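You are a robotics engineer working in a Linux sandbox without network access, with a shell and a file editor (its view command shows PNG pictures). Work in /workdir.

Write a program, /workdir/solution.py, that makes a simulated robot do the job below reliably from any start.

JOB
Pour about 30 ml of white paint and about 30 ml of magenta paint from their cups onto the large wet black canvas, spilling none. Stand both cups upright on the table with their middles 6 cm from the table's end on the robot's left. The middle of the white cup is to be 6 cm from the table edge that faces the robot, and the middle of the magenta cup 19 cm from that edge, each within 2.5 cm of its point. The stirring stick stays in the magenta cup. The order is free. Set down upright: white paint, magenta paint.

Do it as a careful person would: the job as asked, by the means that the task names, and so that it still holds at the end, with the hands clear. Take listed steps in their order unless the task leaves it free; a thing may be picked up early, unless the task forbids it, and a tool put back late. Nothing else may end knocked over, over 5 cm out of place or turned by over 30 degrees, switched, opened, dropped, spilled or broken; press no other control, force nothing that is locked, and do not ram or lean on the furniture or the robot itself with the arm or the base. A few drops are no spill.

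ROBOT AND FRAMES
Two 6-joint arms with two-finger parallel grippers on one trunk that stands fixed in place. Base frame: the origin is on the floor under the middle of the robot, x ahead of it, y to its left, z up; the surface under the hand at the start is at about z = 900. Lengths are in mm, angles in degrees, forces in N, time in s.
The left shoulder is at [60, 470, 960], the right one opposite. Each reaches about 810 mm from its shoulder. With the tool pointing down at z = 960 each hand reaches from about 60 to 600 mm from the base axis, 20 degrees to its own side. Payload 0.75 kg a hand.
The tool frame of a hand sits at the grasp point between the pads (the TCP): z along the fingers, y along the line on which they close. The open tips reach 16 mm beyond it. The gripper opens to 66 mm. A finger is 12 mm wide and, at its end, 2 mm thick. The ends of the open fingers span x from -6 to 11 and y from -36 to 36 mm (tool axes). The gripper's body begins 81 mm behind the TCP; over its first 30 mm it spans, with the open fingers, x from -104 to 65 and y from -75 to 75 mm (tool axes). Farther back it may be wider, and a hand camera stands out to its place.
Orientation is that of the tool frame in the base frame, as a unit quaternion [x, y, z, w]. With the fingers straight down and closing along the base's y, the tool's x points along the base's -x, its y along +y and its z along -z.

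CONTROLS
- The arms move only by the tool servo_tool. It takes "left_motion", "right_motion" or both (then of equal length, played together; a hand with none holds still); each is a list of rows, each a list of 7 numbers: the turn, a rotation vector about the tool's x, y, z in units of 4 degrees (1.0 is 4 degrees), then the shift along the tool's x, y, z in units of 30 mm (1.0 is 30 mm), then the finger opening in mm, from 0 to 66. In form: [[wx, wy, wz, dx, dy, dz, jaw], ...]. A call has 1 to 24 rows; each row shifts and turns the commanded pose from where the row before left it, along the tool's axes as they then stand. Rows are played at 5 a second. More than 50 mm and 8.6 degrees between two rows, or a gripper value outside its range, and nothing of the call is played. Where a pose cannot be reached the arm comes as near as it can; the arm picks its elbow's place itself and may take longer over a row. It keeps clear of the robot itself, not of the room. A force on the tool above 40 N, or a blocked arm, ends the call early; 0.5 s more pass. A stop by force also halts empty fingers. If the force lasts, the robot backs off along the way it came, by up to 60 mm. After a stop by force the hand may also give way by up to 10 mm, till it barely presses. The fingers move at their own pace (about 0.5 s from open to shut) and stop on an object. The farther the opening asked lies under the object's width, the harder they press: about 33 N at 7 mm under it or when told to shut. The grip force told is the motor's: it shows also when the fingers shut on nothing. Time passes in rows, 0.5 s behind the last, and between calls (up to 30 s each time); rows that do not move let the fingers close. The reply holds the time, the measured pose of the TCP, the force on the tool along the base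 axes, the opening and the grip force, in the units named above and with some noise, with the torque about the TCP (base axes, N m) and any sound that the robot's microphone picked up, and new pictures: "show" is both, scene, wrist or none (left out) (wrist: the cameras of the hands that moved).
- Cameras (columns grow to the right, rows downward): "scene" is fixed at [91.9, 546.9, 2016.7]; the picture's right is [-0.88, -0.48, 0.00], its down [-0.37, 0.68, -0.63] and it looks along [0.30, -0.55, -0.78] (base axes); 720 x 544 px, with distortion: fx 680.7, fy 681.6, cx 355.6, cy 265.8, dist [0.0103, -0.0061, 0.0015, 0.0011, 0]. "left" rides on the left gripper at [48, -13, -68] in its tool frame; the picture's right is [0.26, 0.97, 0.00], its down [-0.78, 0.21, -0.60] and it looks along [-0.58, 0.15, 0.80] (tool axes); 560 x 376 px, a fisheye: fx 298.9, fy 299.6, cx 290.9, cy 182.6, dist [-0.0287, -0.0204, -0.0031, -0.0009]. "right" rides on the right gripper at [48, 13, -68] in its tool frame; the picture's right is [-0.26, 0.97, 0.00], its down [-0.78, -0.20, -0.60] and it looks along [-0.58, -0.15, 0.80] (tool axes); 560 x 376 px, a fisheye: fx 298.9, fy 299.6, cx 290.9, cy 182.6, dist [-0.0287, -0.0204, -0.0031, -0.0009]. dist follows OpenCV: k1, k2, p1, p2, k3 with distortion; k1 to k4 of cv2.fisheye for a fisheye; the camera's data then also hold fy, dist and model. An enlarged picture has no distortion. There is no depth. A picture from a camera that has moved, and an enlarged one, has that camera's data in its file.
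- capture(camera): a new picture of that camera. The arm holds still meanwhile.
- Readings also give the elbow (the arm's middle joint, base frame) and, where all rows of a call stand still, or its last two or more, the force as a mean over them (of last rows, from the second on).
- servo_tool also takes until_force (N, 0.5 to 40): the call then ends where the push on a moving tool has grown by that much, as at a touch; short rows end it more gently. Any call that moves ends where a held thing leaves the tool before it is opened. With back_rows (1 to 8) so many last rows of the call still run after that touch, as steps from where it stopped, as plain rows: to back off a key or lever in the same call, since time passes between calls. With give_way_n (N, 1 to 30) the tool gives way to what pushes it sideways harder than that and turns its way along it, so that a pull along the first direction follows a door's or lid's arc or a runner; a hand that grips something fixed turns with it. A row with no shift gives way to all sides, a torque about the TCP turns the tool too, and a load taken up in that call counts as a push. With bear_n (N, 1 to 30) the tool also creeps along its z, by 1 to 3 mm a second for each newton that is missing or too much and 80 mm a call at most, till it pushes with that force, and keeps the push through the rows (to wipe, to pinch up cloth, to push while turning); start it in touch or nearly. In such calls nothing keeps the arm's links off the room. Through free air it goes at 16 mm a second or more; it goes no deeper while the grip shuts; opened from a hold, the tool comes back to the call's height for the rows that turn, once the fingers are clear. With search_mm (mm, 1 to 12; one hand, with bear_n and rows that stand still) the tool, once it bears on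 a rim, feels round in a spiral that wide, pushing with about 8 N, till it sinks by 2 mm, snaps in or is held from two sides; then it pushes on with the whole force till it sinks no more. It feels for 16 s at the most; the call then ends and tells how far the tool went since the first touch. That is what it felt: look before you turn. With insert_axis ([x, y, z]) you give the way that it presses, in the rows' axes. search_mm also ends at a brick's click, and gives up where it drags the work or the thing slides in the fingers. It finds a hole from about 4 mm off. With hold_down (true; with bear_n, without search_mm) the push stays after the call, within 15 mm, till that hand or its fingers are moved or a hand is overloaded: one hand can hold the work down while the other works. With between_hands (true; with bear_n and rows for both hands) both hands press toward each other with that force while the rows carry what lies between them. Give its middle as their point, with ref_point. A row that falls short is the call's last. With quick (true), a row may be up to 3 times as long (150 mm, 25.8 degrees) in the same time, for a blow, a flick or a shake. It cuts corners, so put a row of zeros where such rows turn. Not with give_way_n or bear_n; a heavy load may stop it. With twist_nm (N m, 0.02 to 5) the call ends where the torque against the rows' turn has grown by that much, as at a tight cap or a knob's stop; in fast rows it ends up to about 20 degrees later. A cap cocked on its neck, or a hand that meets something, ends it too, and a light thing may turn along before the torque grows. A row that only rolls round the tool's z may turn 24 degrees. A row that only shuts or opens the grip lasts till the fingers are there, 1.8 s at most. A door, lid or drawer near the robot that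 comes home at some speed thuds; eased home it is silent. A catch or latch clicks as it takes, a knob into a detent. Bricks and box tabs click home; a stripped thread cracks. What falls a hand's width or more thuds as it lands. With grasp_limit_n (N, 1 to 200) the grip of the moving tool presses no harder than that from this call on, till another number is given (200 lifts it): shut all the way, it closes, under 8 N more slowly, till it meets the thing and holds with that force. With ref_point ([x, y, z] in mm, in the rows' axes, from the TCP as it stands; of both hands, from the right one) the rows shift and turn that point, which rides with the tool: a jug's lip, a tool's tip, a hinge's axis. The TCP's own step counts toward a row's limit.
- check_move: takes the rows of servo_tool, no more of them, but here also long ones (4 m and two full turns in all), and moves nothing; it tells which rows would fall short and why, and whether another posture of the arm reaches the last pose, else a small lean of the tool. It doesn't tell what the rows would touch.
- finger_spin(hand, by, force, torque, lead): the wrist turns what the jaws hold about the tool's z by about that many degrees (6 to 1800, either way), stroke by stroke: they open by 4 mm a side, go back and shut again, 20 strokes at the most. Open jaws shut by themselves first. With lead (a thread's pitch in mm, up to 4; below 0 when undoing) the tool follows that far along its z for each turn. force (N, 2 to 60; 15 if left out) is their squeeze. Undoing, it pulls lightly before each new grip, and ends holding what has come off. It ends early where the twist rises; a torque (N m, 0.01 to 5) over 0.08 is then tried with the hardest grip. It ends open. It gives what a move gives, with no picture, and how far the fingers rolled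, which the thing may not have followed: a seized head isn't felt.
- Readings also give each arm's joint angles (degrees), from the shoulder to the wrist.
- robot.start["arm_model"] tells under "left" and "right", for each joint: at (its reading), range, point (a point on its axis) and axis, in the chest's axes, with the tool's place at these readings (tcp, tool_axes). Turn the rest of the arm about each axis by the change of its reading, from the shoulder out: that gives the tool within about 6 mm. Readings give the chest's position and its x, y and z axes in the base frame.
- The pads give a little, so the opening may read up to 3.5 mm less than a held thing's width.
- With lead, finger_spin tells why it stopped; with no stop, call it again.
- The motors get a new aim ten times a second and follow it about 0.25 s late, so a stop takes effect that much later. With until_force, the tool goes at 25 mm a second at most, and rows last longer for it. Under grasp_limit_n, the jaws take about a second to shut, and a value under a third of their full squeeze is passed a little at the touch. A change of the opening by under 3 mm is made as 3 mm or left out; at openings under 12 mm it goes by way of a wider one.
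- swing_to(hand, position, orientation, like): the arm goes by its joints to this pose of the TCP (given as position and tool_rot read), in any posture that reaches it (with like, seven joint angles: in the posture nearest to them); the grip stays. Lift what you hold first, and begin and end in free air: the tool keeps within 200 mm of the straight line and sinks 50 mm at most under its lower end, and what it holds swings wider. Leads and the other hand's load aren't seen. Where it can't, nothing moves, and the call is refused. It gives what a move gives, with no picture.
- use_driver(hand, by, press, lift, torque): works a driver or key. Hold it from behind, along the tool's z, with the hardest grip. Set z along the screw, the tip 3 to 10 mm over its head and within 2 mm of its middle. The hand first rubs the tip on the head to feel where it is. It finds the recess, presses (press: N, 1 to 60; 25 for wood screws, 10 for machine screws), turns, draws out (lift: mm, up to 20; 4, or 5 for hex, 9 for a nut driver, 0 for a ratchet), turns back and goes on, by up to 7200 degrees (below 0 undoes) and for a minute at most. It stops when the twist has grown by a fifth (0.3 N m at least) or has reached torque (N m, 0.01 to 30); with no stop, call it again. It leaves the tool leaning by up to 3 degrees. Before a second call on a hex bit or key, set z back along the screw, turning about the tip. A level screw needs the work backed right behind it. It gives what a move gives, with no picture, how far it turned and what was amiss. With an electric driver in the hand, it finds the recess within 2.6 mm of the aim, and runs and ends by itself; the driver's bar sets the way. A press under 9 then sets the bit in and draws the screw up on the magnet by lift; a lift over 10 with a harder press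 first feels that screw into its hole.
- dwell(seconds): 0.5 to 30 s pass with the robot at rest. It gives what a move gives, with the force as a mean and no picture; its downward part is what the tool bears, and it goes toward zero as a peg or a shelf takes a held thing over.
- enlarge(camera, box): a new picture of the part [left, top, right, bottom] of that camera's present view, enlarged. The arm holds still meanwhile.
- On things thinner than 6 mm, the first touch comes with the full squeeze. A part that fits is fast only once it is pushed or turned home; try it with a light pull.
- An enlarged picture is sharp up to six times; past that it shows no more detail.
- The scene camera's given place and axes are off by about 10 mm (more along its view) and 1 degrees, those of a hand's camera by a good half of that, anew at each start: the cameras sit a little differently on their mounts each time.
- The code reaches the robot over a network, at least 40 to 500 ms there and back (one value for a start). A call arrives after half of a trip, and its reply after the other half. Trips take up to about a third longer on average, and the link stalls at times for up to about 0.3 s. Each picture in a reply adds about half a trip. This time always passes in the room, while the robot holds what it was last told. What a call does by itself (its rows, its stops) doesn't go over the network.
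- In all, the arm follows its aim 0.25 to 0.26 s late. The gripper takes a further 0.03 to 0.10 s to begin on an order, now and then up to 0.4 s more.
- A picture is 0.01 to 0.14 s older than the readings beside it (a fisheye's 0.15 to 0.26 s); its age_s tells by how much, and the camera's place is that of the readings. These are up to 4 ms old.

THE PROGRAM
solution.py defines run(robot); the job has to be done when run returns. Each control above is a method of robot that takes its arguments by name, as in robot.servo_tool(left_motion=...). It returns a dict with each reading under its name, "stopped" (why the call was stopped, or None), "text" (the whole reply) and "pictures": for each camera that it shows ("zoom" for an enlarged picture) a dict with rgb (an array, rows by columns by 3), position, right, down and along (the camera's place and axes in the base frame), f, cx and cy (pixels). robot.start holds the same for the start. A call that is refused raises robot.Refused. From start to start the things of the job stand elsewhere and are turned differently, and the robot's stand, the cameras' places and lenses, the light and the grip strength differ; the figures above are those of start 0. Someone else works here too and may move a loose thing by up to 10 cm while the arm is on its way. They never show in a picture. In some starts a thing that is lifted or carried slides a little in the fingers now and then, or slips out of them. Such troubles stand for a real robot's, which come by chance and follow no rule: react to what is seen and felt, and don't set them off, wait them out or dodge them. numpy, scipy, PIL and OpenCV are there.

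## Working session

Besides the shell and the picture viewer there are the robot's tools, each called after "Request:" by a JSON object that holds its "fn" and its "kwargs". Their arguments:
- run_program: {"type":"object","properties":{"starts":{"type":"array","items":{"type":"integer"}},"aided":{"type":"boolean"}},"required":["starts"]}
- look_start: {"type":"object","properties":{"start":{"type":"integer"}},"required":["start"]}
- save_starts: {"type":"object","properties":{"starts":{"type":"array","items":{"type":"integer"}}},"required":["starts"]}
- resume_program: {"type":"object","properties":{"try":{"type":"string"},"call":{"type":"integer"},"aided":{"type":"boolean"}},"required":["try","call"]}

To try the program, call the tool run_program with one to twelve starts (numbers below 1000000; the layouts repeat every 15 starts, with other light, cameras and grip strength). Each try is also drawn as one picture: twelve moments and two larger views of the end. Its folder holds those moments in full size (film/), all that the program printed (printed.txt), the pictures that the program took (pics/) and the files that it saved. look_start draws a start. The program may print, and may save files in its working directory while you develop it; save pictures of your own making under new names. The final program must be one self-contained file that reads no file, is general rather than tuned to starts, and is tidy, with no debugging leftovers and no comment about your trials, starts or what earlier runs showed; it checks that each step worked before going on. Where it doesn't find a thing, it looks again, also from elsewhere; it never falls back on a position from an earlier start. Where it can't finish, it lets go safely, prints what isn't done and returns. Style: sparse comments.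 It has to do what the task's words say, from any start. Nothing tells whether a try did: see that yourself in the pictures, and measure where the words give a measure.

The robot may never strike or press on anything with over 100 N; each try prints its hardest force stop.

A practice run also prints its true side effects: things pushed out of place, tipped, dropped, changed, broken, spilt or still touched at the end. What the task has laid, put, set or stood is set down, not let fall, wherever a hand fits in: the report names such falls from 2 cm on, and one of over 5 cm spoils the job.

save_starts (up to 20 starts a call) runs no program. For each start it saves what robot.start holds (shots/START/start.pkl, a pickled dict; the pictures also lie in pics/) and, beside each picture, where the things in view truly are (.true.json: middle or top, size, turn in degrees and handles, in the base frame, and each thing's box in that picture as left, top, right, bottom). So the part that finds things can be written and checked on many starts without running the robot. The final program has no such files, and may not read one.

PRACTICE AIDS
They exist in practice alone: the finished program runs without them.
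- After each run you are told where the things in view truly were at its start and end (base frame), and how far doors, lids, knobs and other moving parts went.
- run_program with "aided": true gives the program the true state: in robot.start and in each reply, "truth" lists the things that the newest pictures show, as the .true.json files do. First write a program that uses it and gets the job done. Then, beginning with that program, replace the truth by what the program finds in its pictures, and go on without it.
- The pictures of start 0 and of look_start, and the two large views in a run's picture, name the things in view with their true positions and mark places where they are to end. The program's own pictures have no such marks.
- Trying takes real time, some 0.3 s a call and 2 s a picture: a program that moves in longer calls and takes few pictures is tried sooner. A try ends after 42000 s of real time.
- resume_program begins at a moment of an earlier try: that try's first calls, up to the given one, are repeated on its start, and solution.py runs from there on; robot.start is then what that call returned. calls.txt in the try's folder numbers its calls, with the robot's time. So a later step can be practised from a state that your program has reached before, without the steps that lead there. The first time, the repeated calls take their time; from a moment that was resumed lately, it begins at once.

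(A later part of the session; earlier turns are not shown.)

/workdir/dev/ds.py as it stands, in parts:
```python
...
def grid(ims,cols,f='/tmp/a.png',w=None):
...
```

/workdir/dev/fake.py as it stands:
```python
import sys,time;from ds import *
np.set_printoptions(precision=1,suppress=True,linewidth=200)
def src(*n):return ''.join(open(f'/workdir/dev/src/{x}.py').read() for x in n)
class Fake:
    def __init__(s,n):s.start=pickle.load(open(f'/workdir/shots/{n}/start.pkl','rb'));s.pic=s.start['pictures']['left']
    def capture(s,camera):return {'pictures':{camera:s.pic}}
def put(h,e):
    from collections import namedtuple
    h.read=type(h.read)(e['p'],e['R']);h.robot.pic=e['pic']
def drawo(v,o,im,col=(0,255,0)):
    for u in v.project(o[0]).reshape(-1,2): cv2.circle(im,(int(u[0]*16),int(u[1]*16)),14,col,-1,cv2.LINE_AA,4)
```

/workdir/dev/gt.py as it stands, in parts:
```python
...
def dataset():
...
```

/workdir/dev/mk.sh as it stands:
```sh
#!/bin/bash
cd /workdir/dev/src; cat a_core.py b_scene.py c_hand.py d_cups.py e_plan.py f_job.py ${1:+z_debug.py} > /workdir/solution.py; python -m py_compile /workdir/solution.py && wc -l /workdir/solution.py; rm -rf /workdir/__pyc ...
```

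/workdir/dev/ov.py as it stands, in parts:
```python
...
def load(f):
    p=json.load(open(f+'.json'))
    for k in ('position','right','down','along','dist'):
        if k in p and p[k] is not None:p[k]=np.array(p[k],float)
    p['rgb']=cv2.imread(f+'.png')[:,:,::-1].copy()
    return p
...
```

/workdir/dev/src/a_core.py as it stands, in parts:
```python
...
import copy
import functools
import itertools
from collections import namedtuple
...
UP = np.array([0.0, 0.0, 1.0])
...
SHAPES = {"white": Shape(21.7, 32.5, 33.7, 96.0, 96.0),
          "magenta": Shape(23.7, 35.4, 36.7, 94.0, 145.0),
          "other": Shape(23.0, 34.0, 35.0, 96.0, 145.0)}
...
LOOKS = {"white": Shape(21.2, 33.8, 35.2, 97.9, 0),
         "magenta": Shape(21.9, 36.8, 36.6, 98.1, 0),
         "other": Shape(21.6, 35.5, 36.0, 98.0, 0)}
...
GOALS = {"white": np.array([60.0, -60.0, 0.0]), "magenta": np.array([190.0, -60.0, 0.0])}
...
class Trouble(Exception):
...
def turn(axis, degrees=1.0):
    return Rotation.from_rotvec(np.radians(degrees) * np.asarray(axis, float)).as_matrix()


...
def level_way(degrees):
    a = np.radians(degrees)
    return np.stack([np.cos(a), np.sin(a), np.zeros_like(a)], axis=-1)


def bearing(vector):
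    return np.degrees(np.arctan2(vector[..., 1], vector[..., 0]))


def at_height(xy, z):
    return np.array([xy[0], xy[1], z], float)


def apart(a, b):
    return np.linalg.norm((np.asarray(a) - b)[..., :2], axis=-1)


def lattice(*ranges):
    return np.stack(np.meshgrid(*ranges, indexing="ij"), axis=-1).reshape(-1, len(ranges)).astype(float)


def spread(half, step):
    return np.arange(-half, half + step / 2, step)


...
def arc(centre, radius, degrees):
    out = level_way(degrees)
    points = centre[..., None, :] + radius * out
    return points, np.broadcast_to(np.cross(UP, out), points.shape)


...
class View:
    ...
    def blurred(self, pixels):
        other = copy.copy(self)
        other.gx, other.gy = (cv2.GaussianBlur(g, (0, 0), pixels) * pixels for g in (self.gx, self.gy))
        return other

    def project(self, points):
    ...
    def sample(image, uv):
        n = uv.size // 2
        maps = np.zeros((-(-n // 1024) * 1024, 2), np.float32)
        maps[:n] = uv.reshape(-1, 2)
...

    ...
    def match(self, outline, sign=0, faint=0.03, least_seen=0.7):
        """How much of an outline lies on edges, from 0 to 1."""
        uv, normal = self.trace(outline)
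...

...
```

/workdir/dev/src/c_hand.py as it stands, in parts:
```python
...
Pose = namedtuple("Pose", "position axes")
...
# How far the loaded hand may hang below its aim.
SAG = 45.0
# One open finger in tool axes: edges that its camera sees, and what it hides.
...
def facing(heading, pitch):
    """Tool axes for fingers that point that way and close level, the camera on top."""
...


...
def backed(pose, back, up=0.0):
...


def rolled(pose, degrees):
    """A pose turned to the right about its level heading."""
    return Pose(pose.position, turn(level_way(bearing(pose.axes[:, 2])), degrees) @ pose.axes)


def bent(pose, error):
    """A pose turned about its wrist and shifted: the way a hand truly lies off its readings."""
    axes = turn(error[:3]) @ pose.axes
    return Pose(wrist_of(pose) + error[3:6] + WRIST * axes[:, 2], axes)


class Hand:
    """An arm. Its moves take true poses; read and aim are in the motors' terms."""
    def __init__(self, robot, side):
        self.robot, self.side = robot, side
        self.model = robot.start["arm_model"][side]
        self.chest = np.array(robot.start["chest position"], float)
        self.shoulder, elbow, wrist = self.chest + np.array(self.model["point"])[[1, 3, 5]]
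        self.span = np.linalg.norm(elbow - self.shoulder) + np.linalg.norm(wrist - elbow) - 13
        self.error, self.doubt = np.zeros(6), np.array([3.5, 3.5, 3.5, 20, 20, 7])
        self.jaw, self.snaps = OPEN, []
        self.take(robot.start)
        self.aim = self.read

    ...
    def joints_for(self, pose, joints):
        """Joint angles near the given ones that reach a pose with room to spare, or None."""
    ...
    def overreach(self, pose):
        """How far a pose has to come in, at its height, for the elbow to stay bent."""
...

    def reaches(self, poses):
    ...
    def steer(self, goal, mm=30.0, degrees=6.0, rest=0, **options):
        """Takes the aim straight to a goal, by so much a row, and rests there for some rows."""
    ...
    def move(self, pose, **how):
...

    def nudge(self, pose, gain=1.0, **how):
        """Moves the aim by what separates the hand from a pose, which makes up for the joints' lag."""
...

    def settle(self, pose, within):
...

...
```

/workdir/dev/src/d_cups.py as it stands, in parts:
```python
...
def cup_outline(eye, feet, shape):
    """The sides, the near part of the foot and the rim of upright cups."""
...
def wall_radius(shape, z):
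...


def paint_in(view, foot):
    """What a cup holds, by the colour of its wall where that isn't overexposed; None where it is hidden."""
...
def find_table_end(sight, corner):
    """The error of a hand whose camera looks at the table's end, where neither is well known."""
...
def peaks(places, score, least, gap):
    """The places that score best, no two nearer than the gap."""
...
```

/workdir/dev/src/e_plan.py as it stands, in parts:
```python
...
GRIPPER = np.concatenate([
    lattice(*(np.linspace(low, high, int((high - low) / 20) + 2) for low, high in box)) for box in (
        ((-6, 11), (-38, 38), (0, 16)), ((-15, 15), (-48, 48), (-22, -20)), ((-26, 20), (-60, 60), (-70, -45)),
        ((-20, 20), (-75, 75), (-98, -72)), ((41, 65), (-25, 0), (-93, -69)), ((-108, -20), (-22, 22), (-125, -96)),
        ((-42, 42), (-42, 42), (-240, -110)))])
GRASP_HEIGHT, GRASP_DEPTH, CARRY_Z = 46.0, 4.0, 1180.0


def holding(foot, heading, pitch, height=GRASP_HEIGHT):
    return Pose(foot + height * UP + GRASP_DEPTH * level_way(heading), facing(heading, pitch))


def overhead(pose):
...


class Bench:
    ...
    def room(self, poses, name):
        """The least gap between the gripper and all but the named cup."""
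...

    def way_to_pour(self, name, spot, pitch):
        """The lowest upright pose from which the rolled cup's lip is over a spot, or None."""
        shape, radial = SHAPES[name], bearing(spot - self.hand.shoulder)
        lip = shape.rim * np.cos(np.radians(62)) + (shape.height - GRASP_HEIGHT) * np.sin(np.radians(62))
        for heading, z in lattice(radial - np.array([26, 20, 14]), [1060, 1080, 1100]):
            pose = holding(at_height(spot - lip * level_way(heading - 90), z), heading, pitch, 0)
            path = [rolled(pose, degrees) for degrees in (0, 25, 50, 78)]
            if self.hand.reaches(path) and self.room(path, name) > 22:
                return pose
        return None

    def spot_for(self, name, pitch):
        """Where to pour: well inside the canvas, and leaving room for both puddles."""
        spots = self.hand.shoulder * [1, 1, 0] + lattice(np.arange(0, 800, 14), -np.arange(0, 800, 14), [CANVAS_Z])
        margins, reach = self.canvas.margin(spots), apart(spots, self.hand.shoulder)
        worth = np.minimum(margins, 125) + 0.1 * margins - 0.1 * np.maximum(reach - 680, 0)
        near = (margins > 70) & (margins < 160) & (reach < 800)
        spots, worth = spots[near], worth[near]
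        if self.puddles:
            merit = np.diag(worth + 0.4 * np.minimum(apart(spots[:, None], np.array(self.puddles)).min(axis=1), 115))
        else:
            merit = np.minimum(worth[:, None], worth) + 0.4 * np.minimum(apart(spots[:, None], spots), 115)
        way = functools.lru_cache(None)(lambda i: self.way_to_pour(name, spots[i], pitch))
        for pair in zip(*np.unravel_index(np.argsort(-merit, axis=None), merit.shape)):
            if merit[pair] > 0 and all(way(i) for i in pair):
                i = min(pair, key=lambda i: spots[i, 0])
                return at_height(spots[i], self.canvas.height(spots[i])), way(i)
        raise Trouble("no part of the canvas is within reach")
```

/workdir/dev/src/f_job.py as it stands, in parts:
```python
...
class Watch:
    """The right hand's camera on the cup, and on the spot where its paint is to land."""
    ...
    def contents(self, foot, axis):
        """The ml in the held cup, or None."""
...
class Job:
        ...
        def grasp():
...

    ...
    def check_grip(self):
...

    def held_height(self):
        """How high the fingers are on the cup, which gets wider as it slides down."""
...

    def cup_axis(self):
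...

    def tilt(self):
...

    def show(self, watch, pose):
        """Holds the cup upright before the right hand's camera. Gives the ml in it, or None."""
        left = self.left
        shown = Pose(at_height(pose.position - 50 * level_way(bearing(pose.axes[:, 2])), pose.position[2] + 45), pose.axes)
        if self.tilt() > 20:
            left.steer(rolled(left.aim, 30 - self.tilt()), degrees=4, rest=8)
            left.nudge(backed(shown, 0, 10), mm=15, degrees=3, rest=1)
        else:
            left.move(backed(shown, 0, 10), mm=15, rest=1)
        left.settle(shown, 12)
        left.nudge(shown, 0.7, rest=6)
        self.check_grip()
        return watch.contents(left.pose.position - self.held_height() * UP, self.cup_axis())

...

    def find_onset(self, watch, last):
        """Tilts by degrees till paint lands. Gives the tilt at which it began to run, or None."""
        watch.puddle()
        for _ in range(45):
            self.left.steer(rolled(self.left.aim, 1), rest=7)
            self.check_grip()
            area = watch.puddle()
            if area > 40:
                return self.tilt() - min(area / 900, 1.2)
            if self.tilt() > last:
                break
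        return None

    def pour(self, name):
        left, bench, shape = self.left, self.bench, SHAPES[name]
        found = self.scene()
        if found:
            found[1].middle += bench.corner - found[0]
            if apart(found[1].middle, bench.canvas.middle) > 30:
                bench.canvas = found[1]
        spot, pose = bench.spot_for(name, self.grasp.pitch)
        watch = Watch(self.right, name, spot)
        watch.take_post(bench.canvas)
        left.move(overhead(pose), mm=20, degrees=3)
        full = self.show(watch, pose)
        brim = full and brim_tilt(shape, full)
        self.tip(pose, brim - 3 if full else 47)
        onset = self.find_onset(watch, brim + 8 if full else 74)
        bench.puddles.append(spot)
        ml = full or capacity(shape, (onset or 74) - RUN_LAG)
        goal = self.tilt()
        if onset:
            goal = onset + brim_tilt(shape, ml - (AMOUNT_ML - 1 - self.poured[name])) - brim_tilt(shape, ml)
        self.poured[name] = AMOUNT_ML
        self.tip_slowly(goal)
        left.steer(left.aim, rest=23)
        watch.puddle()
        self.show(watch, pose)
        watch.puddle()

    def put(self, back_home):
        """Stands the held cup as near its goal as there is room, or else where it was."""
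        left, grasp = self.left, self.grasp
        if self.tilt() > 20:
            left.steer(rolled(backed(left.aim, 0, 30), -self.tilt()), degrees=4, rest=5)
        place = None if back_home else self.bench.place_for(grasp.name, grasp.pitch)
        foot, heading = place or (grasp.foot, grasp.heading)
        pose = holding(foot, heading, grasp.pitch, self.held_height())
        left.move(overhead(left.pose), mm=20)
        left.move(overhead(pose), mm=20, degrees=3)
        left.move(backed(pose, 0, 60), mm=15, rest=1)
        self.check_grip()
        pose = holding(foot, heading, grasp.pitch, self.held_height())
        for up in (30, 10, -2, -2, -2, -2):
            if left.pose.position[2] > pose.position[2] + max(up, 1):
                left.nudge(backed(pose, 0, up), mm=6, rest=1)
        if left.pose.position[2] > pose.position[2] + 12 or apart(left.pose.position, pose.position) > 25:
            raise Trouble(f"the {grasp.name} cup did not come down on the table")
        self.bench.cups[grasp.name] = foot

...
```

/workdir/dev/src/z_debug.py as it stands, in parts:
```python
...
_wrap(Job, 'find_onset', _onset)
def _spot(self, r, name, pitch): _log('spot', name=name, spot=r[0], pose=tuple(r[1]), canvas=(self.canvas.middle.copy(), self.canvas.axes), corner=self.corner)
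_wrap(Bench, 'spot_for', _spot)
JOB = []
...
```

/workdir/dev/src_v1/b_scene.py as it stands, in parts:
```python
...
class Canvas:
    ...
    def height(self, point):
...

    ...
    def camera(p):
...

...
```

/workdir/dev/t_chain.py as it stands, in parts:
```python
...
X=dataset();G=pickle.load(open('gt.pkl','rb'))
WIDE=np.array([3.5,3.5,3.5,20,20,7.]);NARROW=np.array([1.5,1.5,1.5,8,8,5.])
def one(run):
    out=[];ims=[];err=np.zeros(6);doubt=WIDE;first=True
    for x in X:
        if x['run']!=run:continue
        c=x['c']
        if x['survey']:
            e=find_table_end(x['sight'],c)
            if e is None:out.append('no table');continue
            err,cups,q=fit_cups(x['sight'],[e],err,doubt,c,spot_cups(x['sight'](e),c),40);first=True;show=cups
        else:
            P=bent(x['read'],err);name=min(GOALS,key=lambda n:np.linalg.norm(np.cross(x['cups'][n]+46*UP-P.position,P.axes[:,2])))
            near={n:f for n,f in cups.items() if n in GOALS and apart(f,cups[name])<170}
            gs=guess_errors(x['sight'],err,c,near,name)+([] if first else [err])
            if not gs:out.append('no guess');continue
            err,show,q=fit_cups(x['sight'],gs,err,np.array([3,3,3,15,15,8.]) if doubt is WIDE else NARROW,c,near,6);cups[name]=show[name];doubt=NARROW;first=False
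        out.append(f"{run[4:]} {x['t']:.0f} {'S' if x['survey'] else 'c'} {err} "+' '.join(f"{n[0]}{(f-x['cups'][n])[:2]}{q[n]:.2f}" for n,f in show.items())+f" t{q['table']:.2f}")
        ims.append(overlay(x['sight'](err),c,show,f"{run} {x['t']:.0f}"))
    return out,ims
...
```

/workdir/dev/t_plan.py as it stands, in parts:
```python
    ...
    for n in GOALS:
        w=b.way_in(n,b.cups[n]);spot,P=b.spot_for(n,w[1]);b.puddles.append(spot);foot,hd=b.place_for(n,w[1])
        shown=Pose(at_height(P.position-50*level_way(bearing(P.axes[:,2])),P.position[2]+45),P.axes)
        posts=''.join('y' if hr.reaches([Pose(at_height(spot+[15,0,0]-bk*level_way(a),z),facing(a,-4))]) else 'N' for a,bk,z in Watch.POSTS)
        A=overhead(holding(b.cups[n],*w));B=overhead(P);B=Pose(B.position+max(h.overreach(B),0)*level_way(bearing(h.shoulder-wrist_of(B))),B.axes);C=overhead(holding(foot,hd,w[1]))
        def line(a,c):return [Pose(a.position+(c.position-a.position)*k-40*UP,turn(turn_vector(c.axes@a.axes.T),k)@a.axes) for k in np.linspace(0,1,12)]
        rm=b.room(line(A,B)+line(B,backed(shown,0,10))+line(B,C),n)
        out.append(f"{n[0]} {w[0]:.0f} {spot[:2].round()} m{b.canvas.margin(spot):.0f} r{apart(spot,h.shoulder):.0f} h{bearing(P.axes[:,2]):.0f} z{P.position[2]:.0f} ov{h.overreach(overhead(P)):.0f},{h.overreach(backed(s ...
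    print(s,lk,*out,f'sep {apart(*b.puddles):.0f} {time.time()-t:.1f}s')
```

```bash
cd /workdir/dev && cat > t_reach.py <<'E'
from fake import *
exec(src('a_core','b_scene','c_hand','d_cups','e_plan','f_job'))
r=Fake(0);h=Hand(r,'left');h.joints=h.joints_for(Pose(np.array([440,200,1150.]),facing(-70,15)),h.joints)
def tipped(p,to,d):return Pose(p.position,turn(np.cross(UP,level_way(to)),d)@p.axes)
for psi in (0,10,20,30):
  for dh in (-26,-20,-14,-8):
    best=None
    for R in range(660,800,10):
        radial=-57.;spot=h.shoulder*[1,1,0]+R*level_way(radial);hd=radial+dh;to=hd-90+psi
        P=holding(at_height(spot-60*level_way(to),1060),hd,15,0);q=h.joints;Q=[];ov=-99;low=[]
        for d in (25,40,50,60,70,78):
            p=tipped(P,to,d);ov=max(ov,h.overreach(backed(p,0,45)));low.append((p.position+GRIPPER@p.axes.T)[:,2].min()-950)
            for up in (0,40):
                q=h.joints_for(backed(p,0,up),q) if q is not None else None
                Q.append(q)
        if q is None or ov>0:break
        sh=Pose(at_height(P.position-50*level_way(hd),1105),P.axes);qs=h.joints_for(backed(sh,0,30),h.joints)
        Q=np.array(Q);best=f"R{R} minq5 {np.abs(Q[:,5]).min():.0f} q4 {Q[:,4].min():.0f}..{Q[:,4].max():.0f} q6 {Q[:,6].min():.0f}..{Q[:,6].max():.0f} low {min(low):.0f} shown ov {h.overreach(backed(sh,0,45)):.0f} q6 {qs[6] if qs is not None else 999:.0f}"
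    print(psi,dh,best)
E
python t_reach.py; python - <<'E'
from fake import *
for run in ['012_start0','013_start1','013_start2','013_start3','013_start5','013_start7']:
    L=pickle.load(open(f'/workdir/runs/{run}/log.pkl','rb'))
    for n in ('white','magenta'):
        P=[e for e in L if e['kind']=='puddle' and e['name']==n and e['area']>2000]
        if P:print(run,n[0],(P[0]['middle']-P[0]['spot'])[:2],end=' | ')
E
```

```text
0 -26 R700 minq5 21 q4 59..113 q6 -14..93 low 29 shown ov -6 q6 113
0 -20 R710 minq5 14 q4 54..126 q6 -26..98 low 29 shown ov -17 q6 115
0 -14 R720 minq5 6 q4 44..151 q6 -50..108 low 29 shown ov -26 q6 120
0 -8 None
10 -26 R700 minq5 10 q4 45..74 q6 23..99 low 38 shown ov -14 q6 111
10 -20 R710 minq5 4 q4 15..56 q6 67..106 low 38 shown ov -26 q6 112
10 -14 None
10 -8 None
20 -26 R700 minq5 17 q4 -3..53 q6 92..106 low 47 shown ov -23 q6 108
20 -20 R710 minq5 20 q4 -25..46 q6 103..124 low 47 shown ov -36 q6 109
20 -14 R720 minq5 23 q4 -39..35 q6 117..139 low 47 shown ov -46 q6 114
20 -8 None
30 -26 R700 minq5 36 q4 -19..46 q6 103..117 low 55 shown ov -33 q6 105
30 -20 R700 minq5 31 q4 -28..41 q6 109..129 low 55 shown ov -56 q6 104
30 -14 R700 minq5 24 q4 -36..31 q6 121..139 low 55 shown ov -75 q6 105
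30 -8 R690 minq5 18 q4 -43..16 q6 138..153 low 55 shown ov -102 q6 107
012_start0 w [-14.5  -9.8] | 012_start0 m [1. 3.] | 013_start1 w [34.8 16. ] | 013_start1 m [18.9 17.6] | 013_start2 w [ 3.6 -3.4] | 013_start2 m [31.2  6. ] | 013_start3 w [-12.   31.1] | 013_start3 m [-16.1  46.2] | 013_start5 w [ -6.5 -16.8] | 013_start7 w [ 17.6 -10.5] | 013_start7 m [-9.6 -1.9] | 
```

```bash
cd /workdir/dev && cat > ed.py <<'E'
def sub(p,a,b,n=1):
    p='/workdir/dev/src/'+p+'.py';s=open(p).read();assert s.count(a)>=1,(p,a);open(p,'w').write(s.replace(a,b) if n==0 else s.replace(a,b,n))
def between(p,a,b,new):
    p='/workdir/dev/src/'+p+'.py';s=open(p).read();i=s.index(a);j=s.index(b,i) if b else len(s);open(p,'w').write(s[:i]+new+s[j:])
E
python - <<'E'
from ed import *
between('c_hand','def rolled','def bent','''def tipped(pose, toward, degrees):
    return Pose(pose.position, turn(np.cross(UP, level_way(toward)), degrees) @ pose.axes)


''')
sub('c_hand','np.linalg.norm(wrist - elbow) - 13','np.linalg.norm(wrist - elbow) - 6')
sub('c_hand','SAG = 45.0','SAG = 42.0')
between('e_plan','    def way_to_pour','    def spot_for','''    def way_to_pour(self, name, spot, pitch):
        """How to bring the tipped cup's lip over a spot, or None."""
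        shape, radial = SHAPES[name], bearing(spot - self.hand.shoulder)
        lip = shape.rim * np.cos(np.radians(62)) + (shape.height - GRASP_HEIGHT) * np.sin(np.radians(62))
        for z, heading in lattice([1050, 1075, 1100], radial - np.array([20, 14, 8])):
            toward = heading - 70
            pose = holding(at_height(spot - lip * level_way(toward), z), heading, pitch, 0)
            shown = Pose(at_height(pose.position - 30 * level_way(radial), max(z, 1100)), facing(radial - 24, pitch))
            path = [shown] + [tipped(pose, toward, degrees) for degrees in (35, 55, 76)]
            if self.hand.reaches(path) and self.room(path, name) > 28:
                return Pouring(at_height(spot, self.canvas.height(spot)), shown, pose, toward)
        return None

''')
between('e_plan','        way = functools','        raise Trouble("no part','''        way = functools.lru_cache(None)(lambda i: self.way_to_pour(name, spots[i], pitch))
        for pair in zip(*np.unravel_index(np.argsort(-merit, axis=None), merit.shape)):
            if merit[pair] > 0 and all(way(i) for i in pair):
                return way(min(pair, key=lambda i: worth[i]))
''')
sub('e_plan','def spot_for','def plan_pouring')
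sub('e_plan','near = (margins > 70) & (margins < 160) & (reach < 800)','near = (margins > 70) & (margins < 160) & (reach < self.hand.span + 160)')
sub('e_plan','0.4 * np.minimum(apart(spots[:, None], np.array(self.puddles)).min(axis=1), 115)','0.3 * np.minimum(apart(spots[:, None], np.array(self.puddles)).min(axis=1), 115)')
sub('e_plan','0.4 * np.minimum(apart(spots[:, None], spots), 115)','0.3 * np.minimum(apart(spots[:, None], spots), 115)')
sub('e_plan','np.arange(0, 800, 14), -np.arange(0, 800, 14)','np.arange(0, 800, 10), -np.arange(0, 800, 10)')
sub('e_plan','''CARRY_Z = 46.0, 4.0, 1180.0
''','''CARRY_Z = 46.0, 4.0, 1180.0
# Where the paint lands, where the cup is shown upright, where it is tipped, and which way.
Pouring = namedtuple("Pouring", "spot shown pose toward")
''')
between('f_job','    def show(self','    def find_onset','''    def tip_by(self, degrees_more, **how):
        self.left.steer(tipped(self.left.aim, bearing(self.cup_axis()), degrees_more), **how)
        self.check_grip()

    def show(self, watch, plan):
        """Holds the cup upright before the right hand's camera. Gives the ml in it, or None."""
        left = self.left
        if self.tilt() > 20:
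            self.tip_by(30 - self.tilt(), degrees=4, rest=8)
            left.nudge(backed(plan.shown, 0, 10), mm=15, degrees=3, rest=1)
        else:
            left.move(backed(plan.shown, 0, 15), mm=15, rest=1)
        left.settle(plan.shown, 15)
        left.nudge(plan.shown, 0.7, rest=6)
        self.check_grip()
        return watch.contents(left.pose.position - self.held_height() * UP, self.cup_axis())

    def tip(self, plan, tilt):
        """Brings the cup's lip over the spot, and up to a tilt at which nothing runs yet."""
        pose = tipped(plan.pose, plan.toward, min(40, tilt - 4))
        self.left.nudge(backed(pose, 0, 25), mm=15, degrees=3, rest=1)
        self.left.settle(pose, 10)
        self.tip_by(tilt - self.tilt() - 1, degrees=2, rest=3)

    def tip_slowly(self, tilt):
        for _ in range(8):
            if self.tilt() < tilt - 0.3:
                self.tip_by(min(tilt - self.tilt(), 4), degrees=0.2, rest=2)

''')
sub('f_job','''            self.left.steer(rolled(self.left.aim, 1), rest=7)
            self.check_grip()
''','''            self.tip_by(1, rest=7)
''')
sub('f_job','''        spot, pose = bench.spot_for(name, self.grasp.pitch)
        watch = Watch(self.right, name, spot)''','''        plan = bench.plan_pouring(name, self.grasp.pitch)
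        watch = Watch(self.right, name, plan.spot)''')
sub('f_job','left.move(overhead(pose), mm=20, degrees=3)\n        full','left.move(overhead(plan.shown), mm=20, degrees=3)\n        full')
sub('f_job','self.show(watch, pose)','self.show(watch, plan)',0)
sub('f_job','self.tip(pose, brim','self.tip(plan, brim')
sub('f_job','bench.puddles.append(spot)','bench.puddles.append(plan.spot)')
sub('f_job','''            left.steer(rolled(backed(left.aim, 0, 30), -self.tilt()), degrees=4, rest=5)''','''            left.steer(tipped(backed(left.aim, 0, 50), bearing(self.cup_axis()), -self.tilt()), degrees=4, rest=5)''')
sub('z_debug',"spot=r[0], pose=tuple(r[1]),","spot=r.spot, pose=tuple(r.pose), shown=tuple(r.shown), toward=r.toward,")
sub('z_debug',"'spot_for'","'plan_pouring'")
s=open('t_plan.py').read()
s=s.replace("spot,P=b.spot_for(n,w[1])","spot,shown,P,to=b.plan_pouring(n,w[1])").replace("        shown=Pose(at_height(P.position-50*level_way(bearing(P.axes[:,2])),P.position[2]+45),P.axes)\n","").replace("B=overhead(P);","B=overhead(shown);").replace("h.overreach(overhead(P))","h.overreach(overhead(shown))")
open('t_plan.py','w').write(s)
E
./mk.sh d; python t_plan.py
```

```text
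1135 /workdir/solution.py
0 yyyyy w -70 [490.  10.] m84 r630 h-55 z1100 ov-98,-115 room12 yyyy put0 | m -70 [560. -70.] m156 r736 h-61 z1050 ov10,-7 room41 yyyN put0 | sep 106 4.9s
1 yyyyy w -70 [ 480. -140.] m153 r741 h-69 z1050 ov14,-2 room23 yyyy put0 | m -70 [ 420. -120.] m125 r691 h-79 z1050 ov-28,-44 room50 yyyy put0 | sep 63 1.5s
2 yyyyy w -70 [ 480. -140.] m115 r741 h-69 z1050 ov14,-2 room38 yyyy put0 | m -70 [ 430. -170.] m130 r739 h-74 z1050 ov13,-3 room52 yyyy put0 | sep 58 0.8s
3 yyyyy w -50 [ 450. -160.] m125 r741 h-72 z1050 ov15,-2 room37 yyyy put0 | m -70 [ 380. -170.] m129 r716 h-83 z1050 ov-4,-20 room54 yyyy put0 | sep 71 0.7s
4 yyyyy w -70 [ 380. -130.] m125 r680 h-76 z1050 ov-44,-60 room41 yyyy put0 | m -70 [480. -70.] m131 r684 h-72 z1050 ov-34,-51 room52 yyyy put0 | sep 117 0.6s
5 yyyNy w -50 [ 490. -130.] m124 r738 h-68 z1050 ov12,-4 room64 yyyy put0 | m -70 [ 390. -190.] m125 r738 h-77 z1050 ov12,-5 room41 yyyy put0 | sep 117 0.5s
6 yyyyy w -85 [ 500. -110.] m126 r728 h-73 z1050 ov8,-8 room19 yyyy put0 | m -70 [ 400. -170.] m127 r725 h-82 z1050 ov5,-12 room41 yyyy put0 | sep 117 0.5s
7 yyyyy w -70 [ 390. -120.] m127 r676 h-75 z1050 ov-48,-64 room41 yyyy put0 | m -70 [490. -60.] m142 r682 h-71 z1050 ov-36,-52 room48 yyyy put0 | sep 117 1.1s
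8 yyyyy w -70 [550. -80.] m122 r737 h-62 z1050 ov11,-6 room25 yyyN put0 | m -70 [ 450. -100.] m126 r691 h-76 z1050 ov-28,-44 room59 yyyy put0 | sep 102 0.6s
9 yyyNy w -70 [530. -50.] m143 r701 h-68 z1050 ov-18,-34 room39 yyyN put0 | m -70 [ 430. -110.] m133 r688 h-77 z1050 ov-31,-47 room41 yyyy put0 | sep 117 0.5s
10 yyyyy w -80 [ 480. -140.] m124 r741 h-69 z1050 ov14,-2 room38 yyyy put0 | m -70 [540. -40.] m129 r700 h-67 z1050 ov-19,-35 room54 yyyN put0 | sep 117 2.7s
11 yyyyy w -75 [ 520. -110.] m120 r740 h-66 z1050 ov14,-2 room22 yyyN put0 | m -70 [ 530. -100.] m123 r739 h-64 z1050 ov13,-4 room65 yyyN put0 | sep 14 1.2s
12 yyyyy w -70 [ 450. -110.] m127 r699 h-76 z1050 ov-20,-36 room41 yyyy put0 | m -70 [540. -40.] m130 r700 h-67 z1050 ov-19,-35 room53 yyyN put0 | sep 114 0.5s
13 yyyyy w -90 [ 490. -130.] m123 r738 h-68 z1050 ov12,-4 room22 yyyy put0 | m -70 [ 470. -140.] m124 r735 h-70 z1050 ov9,-7 room60 yyyy put0 | sep 22 0.7s
14 yyyyy w -55 [ 430. -170.] m120 r739 h-74 z1050 ov13,-3 room44 yyyy put0 | m -70 [ 480. -140.] m123 r741 h-69 z1050 ov14,-2 room64 yyyy put0 | sep 58 0.6s
```

```bash
cd /workdir/dev && python - <<'E'
from ed import *
between('e_plan','        near = (margins > 70)','        raise Trouble("no part','''        near = (margins > 70) & (margins < 170) & (reach < self.hand.span + 142)
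        spots, worth = spots[near], worth[near]
        others, worth_of_others = (np.array(self.puddles[-1:]), np.inf) if self.puddles else (spots, worth - 8)
        merit = np.minimum(worth[:, None], worth_of_others) + 0.3 * np.minimum(apart(spots[:, None], others), 115)
        for spot in spots[np.argsort(-merit.max(axis=1, initial=0))]:
            plan = self.way_to_pour(name, spot, pitch)
            if plan:
                return plan
''')
sub('a_core','import functools\n','')
E
./mk.sh d; python t_plan.py
```

```text
1132 /workdir/solution.py
0 yyyyy w -70 [ 520. -110.] m116 r740 h-66 z1050 ov14,-2 room25 yyyN put0 | m -70 [600. -30.] m125 r736 h-57 z1050 ov10,-7 room46 yyNN put0 | sep 113 0.5s
1 yyyyy w -70 [ 420. -170.] m120 r734 h-75 z1050 ov8,-8 room41 yyyy put0 | m -70 [ 520. -110.] m127 r740 h-66 z1050 ov14,-2 room63 yyyN put0 | sep 117 0.5s
2 yyyyy w -70 [ 480. -140.] m115 r741 h-69 z1050 ov14,-2 room38 yyyy put0 | m -70 [ 430. -170.] m130 r739 h-74 z1050 ov13,-3 room52 yyyy put0 | sep 58 0.5s
3 yyyyy w -50 [ 370. -200.] m117 r738 h-79 z1050 ov12,-4 room42 yyyy put0 | m -70 [ 450. -160.] m125 r741 h-72 z1050 ov15,-2 room64 yyyy put0 | sep 89 0.5s
4 yyyyy w -70 [ 380. -190.] m134 r733 h-78 z1050 ov7,-9 room41 yyyy put0 | m -70 [440. -90.] m156 r677 h-70 z1050 ov-47,-64 room43 yyyy put0 | sep 117 0.5s
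5 yyyNy w -50 [ 490. -130.] m124 r738 h-68 z1050 ov12,-4 room64 yyyy put0 | m -70 [ 390. -190.] m125 r738 h-77 z1050 ov12,-5 room41 yyyy put0 | sep 117 0.4s
6 yyyyy w -85 [ 520. -110.] m124 r740 h-66 z1050 ov14,-2 room16 yyyN put0 | m -70 [ 410. -110.] m131 r677 h-73 z1050 ov-47,-63 room56 yyyy put0 | sep 110 0.4s
7 yyyyy w -70 [ 400. -180.] m136 r734 h-76 z1050 ov7,-9 room41 yyyy put0 | m -70 [460. -80.] m161 r680 h-68 z1050 ov-44,-61 room43 yyyy put0 | sep 117 0.8s
8 yyyyy w -70 [550. -80.] m122 r737 h-62 z1050 ov11,-6 room25 yyyN put0 | m -70 [ 450. -100.] m126 r691 h-76 z1050 ov-28,-44 room59 yyyy put0 | sep 102 0.4s
9 yyyNy w -70 [570. -40.] m135 r721 h-53 z1050 ov-10,-27 room22 yyyN put0 | m -70 [460. -80.] m164 r680 h-68 z1050 ov-44,-60 room41 yyyy put0 | sep 117 0.5s
10 yyyyy w -80 [ 480. -140.] m124 r741 h-69 z1050 ov14,-2 room38 yyyy put0 | m -70 [540. -40.] m129 r700 h-67 z1050 ov-19,-35 room54 yyyN put0 | sep 117 0.5s
11 yyyyy w -75 [ 520. -110.] m120 r740 h-66 z1050 ov14,-2 room22 yyyN put0 | m -70 [ 530. -100.] m123 r739 h-64 z1050 ov13,-4 room65 yyyN put0 | sep 14 0.4s
12 yyyyy w -70 [ 450. -160.] m129 r741 h-72 z1050 ov15,-2 room41 yyyy put0 | m -70 [490. -50.] m142 r675 h-70 z1075 ov-43,-60 room34 yyyy put0 | sep 117 0.5s
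13 yyyyy w -90 [ 520. -110.] m108 r740 h-66 z1050 ov14,-2 room16 yyyN put0 | m -70 [ 470. -140.] m124 r735 h-70 z1050 ov9,-7 room60 yyyy put0 | sep 58 0.4s
14 yyyyy w -55 [ 430. -170.] m120 r739 h-74 z1050 ov13,-3 room44 yyyy put0 | m -70 [ 480. -140.] m123 r741 h-69 z1050 ov14,-2 room64 yyyy put0 | sep 58 0.5s
```

```bash
cd /workdir/dev && sed -i 's/NARROW=np.array(\[1.5,1.5,1.5/NARROW=np.array([2,2,2/; s/np.array(\[3,3,3,15,15,8.\]) if doubt is WIDE else NARROW/doubt/; s/+(\[\] if first else \[err\])/+[err]/' t_chain.py && OMP_NUM_THREADS=1 OPENBLAS_NUM_THREADS=1 python t_chain.py 013_start7 013_start4 013_start5
```

```text
start7 10 S [-0.9  0.9  1.5 -6.5 10.4  1.8] m[ 1.3 -0.9]0.66 o[-4.4  1. ]0.63 w[ 3.2 -0.9]0.60 t0.83
start7 19 c [  0.2   1.5   2.2 -11.2   7.1   6.3] m[ 2.3 -0.4]0.54 w[ 3.2 -0.5]0.60 t0.85
start7 23 c [  0.7   1.7   2.5 -12.7   6.7   6.8] m[-0.3  1.9]0.42 w[ 2.9 -0.6]0.54 t0.83
start7 153 S [ -0.2   0.6   1.8 -12.1   4.7   6.3] m[ 0.2 -0.5]0.67 o[-5.3  1.1]0.62 w[ 2.  -1.5]0.62 t0.83
start7 164 c [  0.7   1.3   2.4 -13.7   7.2  10.2] m[1.2 2.2]0.61 t0.63
start7 167 c [  1.    2.1   2.2 -13.1   7.8  11. ] m[0.8 0.4]0.57 t0.52
start7 279 S [  0.1   0.6   1.9 -11.7   3.4   8.9] m[1.1 0.1]0.65 o[-5.1  0.5]0.61 w[ 1.8 -1.8]0.63 t0.83
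start4 10 S [ 2.8  3.1 -0.  12.6  0.  -2.1] m[11.4 -5.6]0.65 o[18.6  1.1]0.60 w[ 2.4 -0.9]0.53 t0.86
start4 19 c [  3.3   0.5  -3.9  25.6 -16.2  -0.2] m[11.5 -0.1]0.58 w[ 8.3 -0.9]0.53 t0.83
start4 28 S [  4.1   4.6  -1.4  25.8 -15.2  -0.3] m[ 1.2 -1.8]0.70 o[-2.  3.]0.64 w[ 0.3 -0.7]0.62 t0.85
start4 36 c [  3.3   2.3  -5.   25.4 -15.1   3.5] m[-1.5  1.1]0.60 w[ 0.1 -0.3]0.60 t0.86
start5 10 S [  2.    2.9  -1.9 -19.6  10.8   0.5] m[ 8.2 -3.8]0.69 w[267.2 -31.1]0.66 o[ 34.5 -17.7]0.42 t0.85
start5 19 c [  2.7   0.6  -4.4 -13.7  18.6   0.2] m[ 7.1 -5.5]0.05 w[267.7 -29.3]0.09 t0.40
start5 22 c [  1.7   0.4  -4.7 -10.4   1.7   5.3] m[ 6.1 -3.7]0.16 w[267.9 -33. ]0.34 t0.85
start5 188 S [  2.7   3.3  -2.5 -12.5   5.8   6.1] m[ 6.7 -3.3]0.66 w[ 1.4 -2.6]0.54 t0.85
start5 209 c [  3.3   1.7  -3.8 -12.1  -2.1   4.7] m[ 6.5 -0.9]0.54 t0.59
start5 212 c [  3.5   1.2  -4.  -13.6  -3.6   7. ] m[ 7.4 -0.1]0.51 t0.42
```

Request:
{"fn": "run_program", "kwargs": {"starts": [26,34]}}

```text
start 26: the program ran to its end; ended at 290 s after 162 calls; force stops 0; side effects: none; picture: runs/014_start26/film.png
truly, at the start (base frame, mm): white paint cup middle [465.0, 156.0, 948.0], turned -10.0 degrees; large wet canvas middle [708.0, -204.0, 925.0], turned -178.0 degrees; island top middle [879.0, -491.0, 881.0], turned 90.0 degrees; magenta paint cup middle [559.0, 166.0, 947.0], turned 90.0 degrees; white-dipped stirring stick middle [339.0, -539.0, 901.0], turned -75.0 degrees; silicone spatula middle [440.0, -654.0, 907.0], turned -8.0 degrees; magenta-dipped stirring stick middle [564.0, 183.0, 971.0], turned 75.0 degrees; navy-dipped stirring stick middle [670.0, -632.0, 971.0], turned -157.0 degrees
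truly, at the end (base frame, mm): white paint cup middle [350.0, 180.0, 948.0], turned -2.0 degrees; large wet canvas middle [708.0, -204.0, 925.0], turned -178.0 degrees; island top middle [879.0, -491.0, 881.0], turned 90.0 degrees; magenta paint cup middle [473.0, 177.0, 947.0], turned 90.0 degrees; white-dipped stirring stick middle [339.0, -539.0, 901.0], turned -75.0 degrees; magenta-dipped stirring stick middle [450.0, 169.0, 976.0], turned 168.0 degrees; silicone spatula middle [440.0, -654.0, 907.0], turned -8.0 degrees; navy-dipped stirring stick middle [670.0, -632.0, 971.0], turned -157.0 degrees; measuring jug middle [697.0, -625.0, 962.0], turned -171.0 degrees
truly, parts that move: torch gas knob turns from 0 (shut) to 90 (open) degrees: 0 at the start, 0 to 0 on the way, 0 at the end; torch igniter button slides from 0 (shut) to 6 (open) mm: -0 at the start, -0 to -0 on the way, -0 at the end
pick white -75.0 15.0
contents white None
contents white None
poured white 30.0
pick magenta -75.0 15.0
contents magenta None
contents magenta None
poured magenta 30.0

start 34: the program ran to its end; ended at 411 s after 208 calls; force stops 0; side effects: none; picture: runs/014_start34/film.png
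truly, at the start (base frame, mm): white paint cup middle [428.0, 197.0, 948.0], turned -75.0 degrees; large wet canvas middle [554.0, -184.0, 925.0], turned 172.0 degrees; island top middle [879.0, -491.0, 881.0], turned 90.0 degrees; magenta paint cup middle [559.0, 166.0, 947.0], turned 90.0 degrees; white-dipped stirring stick middle [339.0, -539.0, 901.0], turned -75.0 degrees; silicone spatula middle [440.0, -654.0, 907.0], turned -8.0 degrees; magenta-dipped stirring stick middle [564.0, 183.0, 971.0], turned 75.0 degrees; navy-dipped stirring stick middle [670.0, -632.0, 971.0], turned -157.0 degrees
truly, at the end (base frame, mm): white paint cup middle [344.0, 177.0, 948.0], turned -75.0 degrees; large wet canvas middle [554.0, -184.0, 925.0], turned 172.0 degrees; island top middle [879.0, -491.0, 881.0], turned 90.0 degrees; magenta paint cup middle [475.0, 176.0, 947.0], turned 91.0 degrees; white-dipped stirring stick middle [339.0, -539.0, 901.0], turned -75.0 degrees; silicone spatula middle [440.0, -654.0, 907.0], turned -8.0 degrees; magenta-dipped stirring stick middle [463.0, 165.0, 970.0], turned -130.0 degrees; navy-dipped stirring stick middle [670.0, -632.0, 971.0], turned -157.0 degrees; measuring jug middle [697.0, -625.0, 962.0], turned -171.0 degrees
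truly, parts that move: torch gas knob turns from 0 (shut) to 90 (open) degrees: 0 at the start, 0 to 0 on the way, 0 at the end; torch igniter button slides from 0 (shut) to 6 (open) mm: -0 at the start, -0 to -0 on the way, -0 at the end
pick white -70.0 15.0
contents white None
contents white None
poured white 30.0
pick magenta -70.0 15.0
contents magenta None
contents magenta None
poured magenta 30.0
```

```bash
cd /workdir/dev && python - <<'E'
from gt import *
ims=[]
for run in ['014_start26','014_start34']:
    L=pickle.load(open(f'/workdir/runs/{run}/log.pkl','rb'))
    for e in L:
        if e['kind']=='contents':im=e['zoom']['rgb'];print(im.shape,end=' ');ims.append(im)
    for n in GOALS:
        K=[i for i,e in enumerate(L) if e['kind']=='puddle' and e['name']==n]
        print(run,n,' '.join(f"{L[i]['tilt']:.1f}:{L[i]['area']:.0f}" for i in K[-6:]),len(K))
        for i in K[-2:]:ims.append(L[i-1]['pic']['rgb'])
    print([e['error'] for e in L if e['kind']=='face'])
grid(ims,4,w=480)
END={'013_start5':END['013_start5']}
import gt;gt.END=END
x=dataset()[0];e=find_table_end(x['sight'],x['c']);v=x['sight'](e);print(e)
feet=x['c']+lattice(np.arange(24,560,4),-np.arange(16,240,4),[0]);co=v.blurred(1.5);sc=np.max([co.match(cup_outline(v.eye,feet,LOOKS[n])) for n in GOALS],axis=0)
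for f in peaks(feet,sc,.3,62):
    fr=bearing(v.eye-f)+spread(50,10);uv=v.project([arc(f+z*UP,wall_radius(SHAPES['other'],z),fr)[0] for z in range(6,66,4)]);c=v.sample(v.rgb,uv).reshape(-1,3)
    print(f-x['c'],paint_in(v,f),np.percentile(c,[10,25,50],axis=0).tolist())
E
```

```text
(560, 560, 3) (560, 560, 3) (560, 560, 3) (560, 560, 3) 014_start26 white 58.9:0 59.7:0 60.8:36 61.9:672 68.4:8956 0.3:8995 19
014_start26 magenta 51.0:0 52.1:0 53.0:0 54.1:406 60.4:7508 0.8:8516 11
[array([ 0.9, -2.9, -2.2, 22.3,  8.8, -1.5]), array([ 1.2, -3. , -2.3, 22.6,  3.8, -1.3])]
(560, 560, 3) (560, 560, 3) (560, 560, 3) (560, 560, 3) 014_start34 white 58.9:0 59.6:0 60.6:0 62.0:89 68.8:6567 0.7:6711 19
014_start34 magenta 69.6:0 70.7:0 71.4:0 72.6:16036 80.1:19791 0.3:19623 30
[array([  2.7,  -2. ,  -4.1, -25. ,  12.3,   5.6]), array([ 3.5, -0.2,  0.3, 16.9, 13.6, -4.5]), array([ 3. , -3.8, -6.1, 11.7,  2.5,  2. ])]
[  1.9   2.7  -1.8 -21.6  14.4   4.3]
[284. -76.   0.] magenta [[192.3186798095703, 94.16666412353516, 96.17673797607422], [209.86102294921875, 102.4398193359375, 106.17745208740234], [224.4684600830078, 115.03783416748047, 116.59928131103516]]
[452. -64.   0.] white [[227.5925537109375, 155.21292114257812, 76.51407318115234], [235.40077209472656, 165.3709259033203, 86.4007797241211], [248.0164337158203, 173.17649841308594, 98.08781433105469]]
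[188. -36.   0.] white [[187.0074035644531, 150.37459411621094, 101.16002502441407], [196.6464080810547, 159.41368103027344, 109.3582992553711], [216.9446563720703, 176.48837280273438, 122.03726196289062]]
[ 500. -104.    0.] other [[188.63394165039062, 118.41907348632813, 59.648353576660156], [197.3860321044922, 127.63819885253906, 65.96222686767578], [218.19100952148438, 139.5562744140625, 71.9583511352539]]
[492. -16.   0.] white [[225.6095703125, 215.03064575195313, 184.45695800781252], [254.30783081054688, 253.872314453125, 240.13140869140625], [254.70721435546875, 254.7001495361328, 253.4105224609375]]
[ 124. -160.    0.] white [[200.36665954589844, 196.51290588378907, 174.74251708984377], [251.13015747070312, 249.977783203125, 240.50180053710938], [254.6459503173828, 254.56588745117188, 254.3544921875]]
[256. -20.   0.] white [[242.14788818359375, 190.11817321777343, 141.52655639648438], [252.73468017578125, 224.17416381835938, 161.3001708984375], [254.6714324951172, 248.57269287109375, 190.21737670898438]]
```

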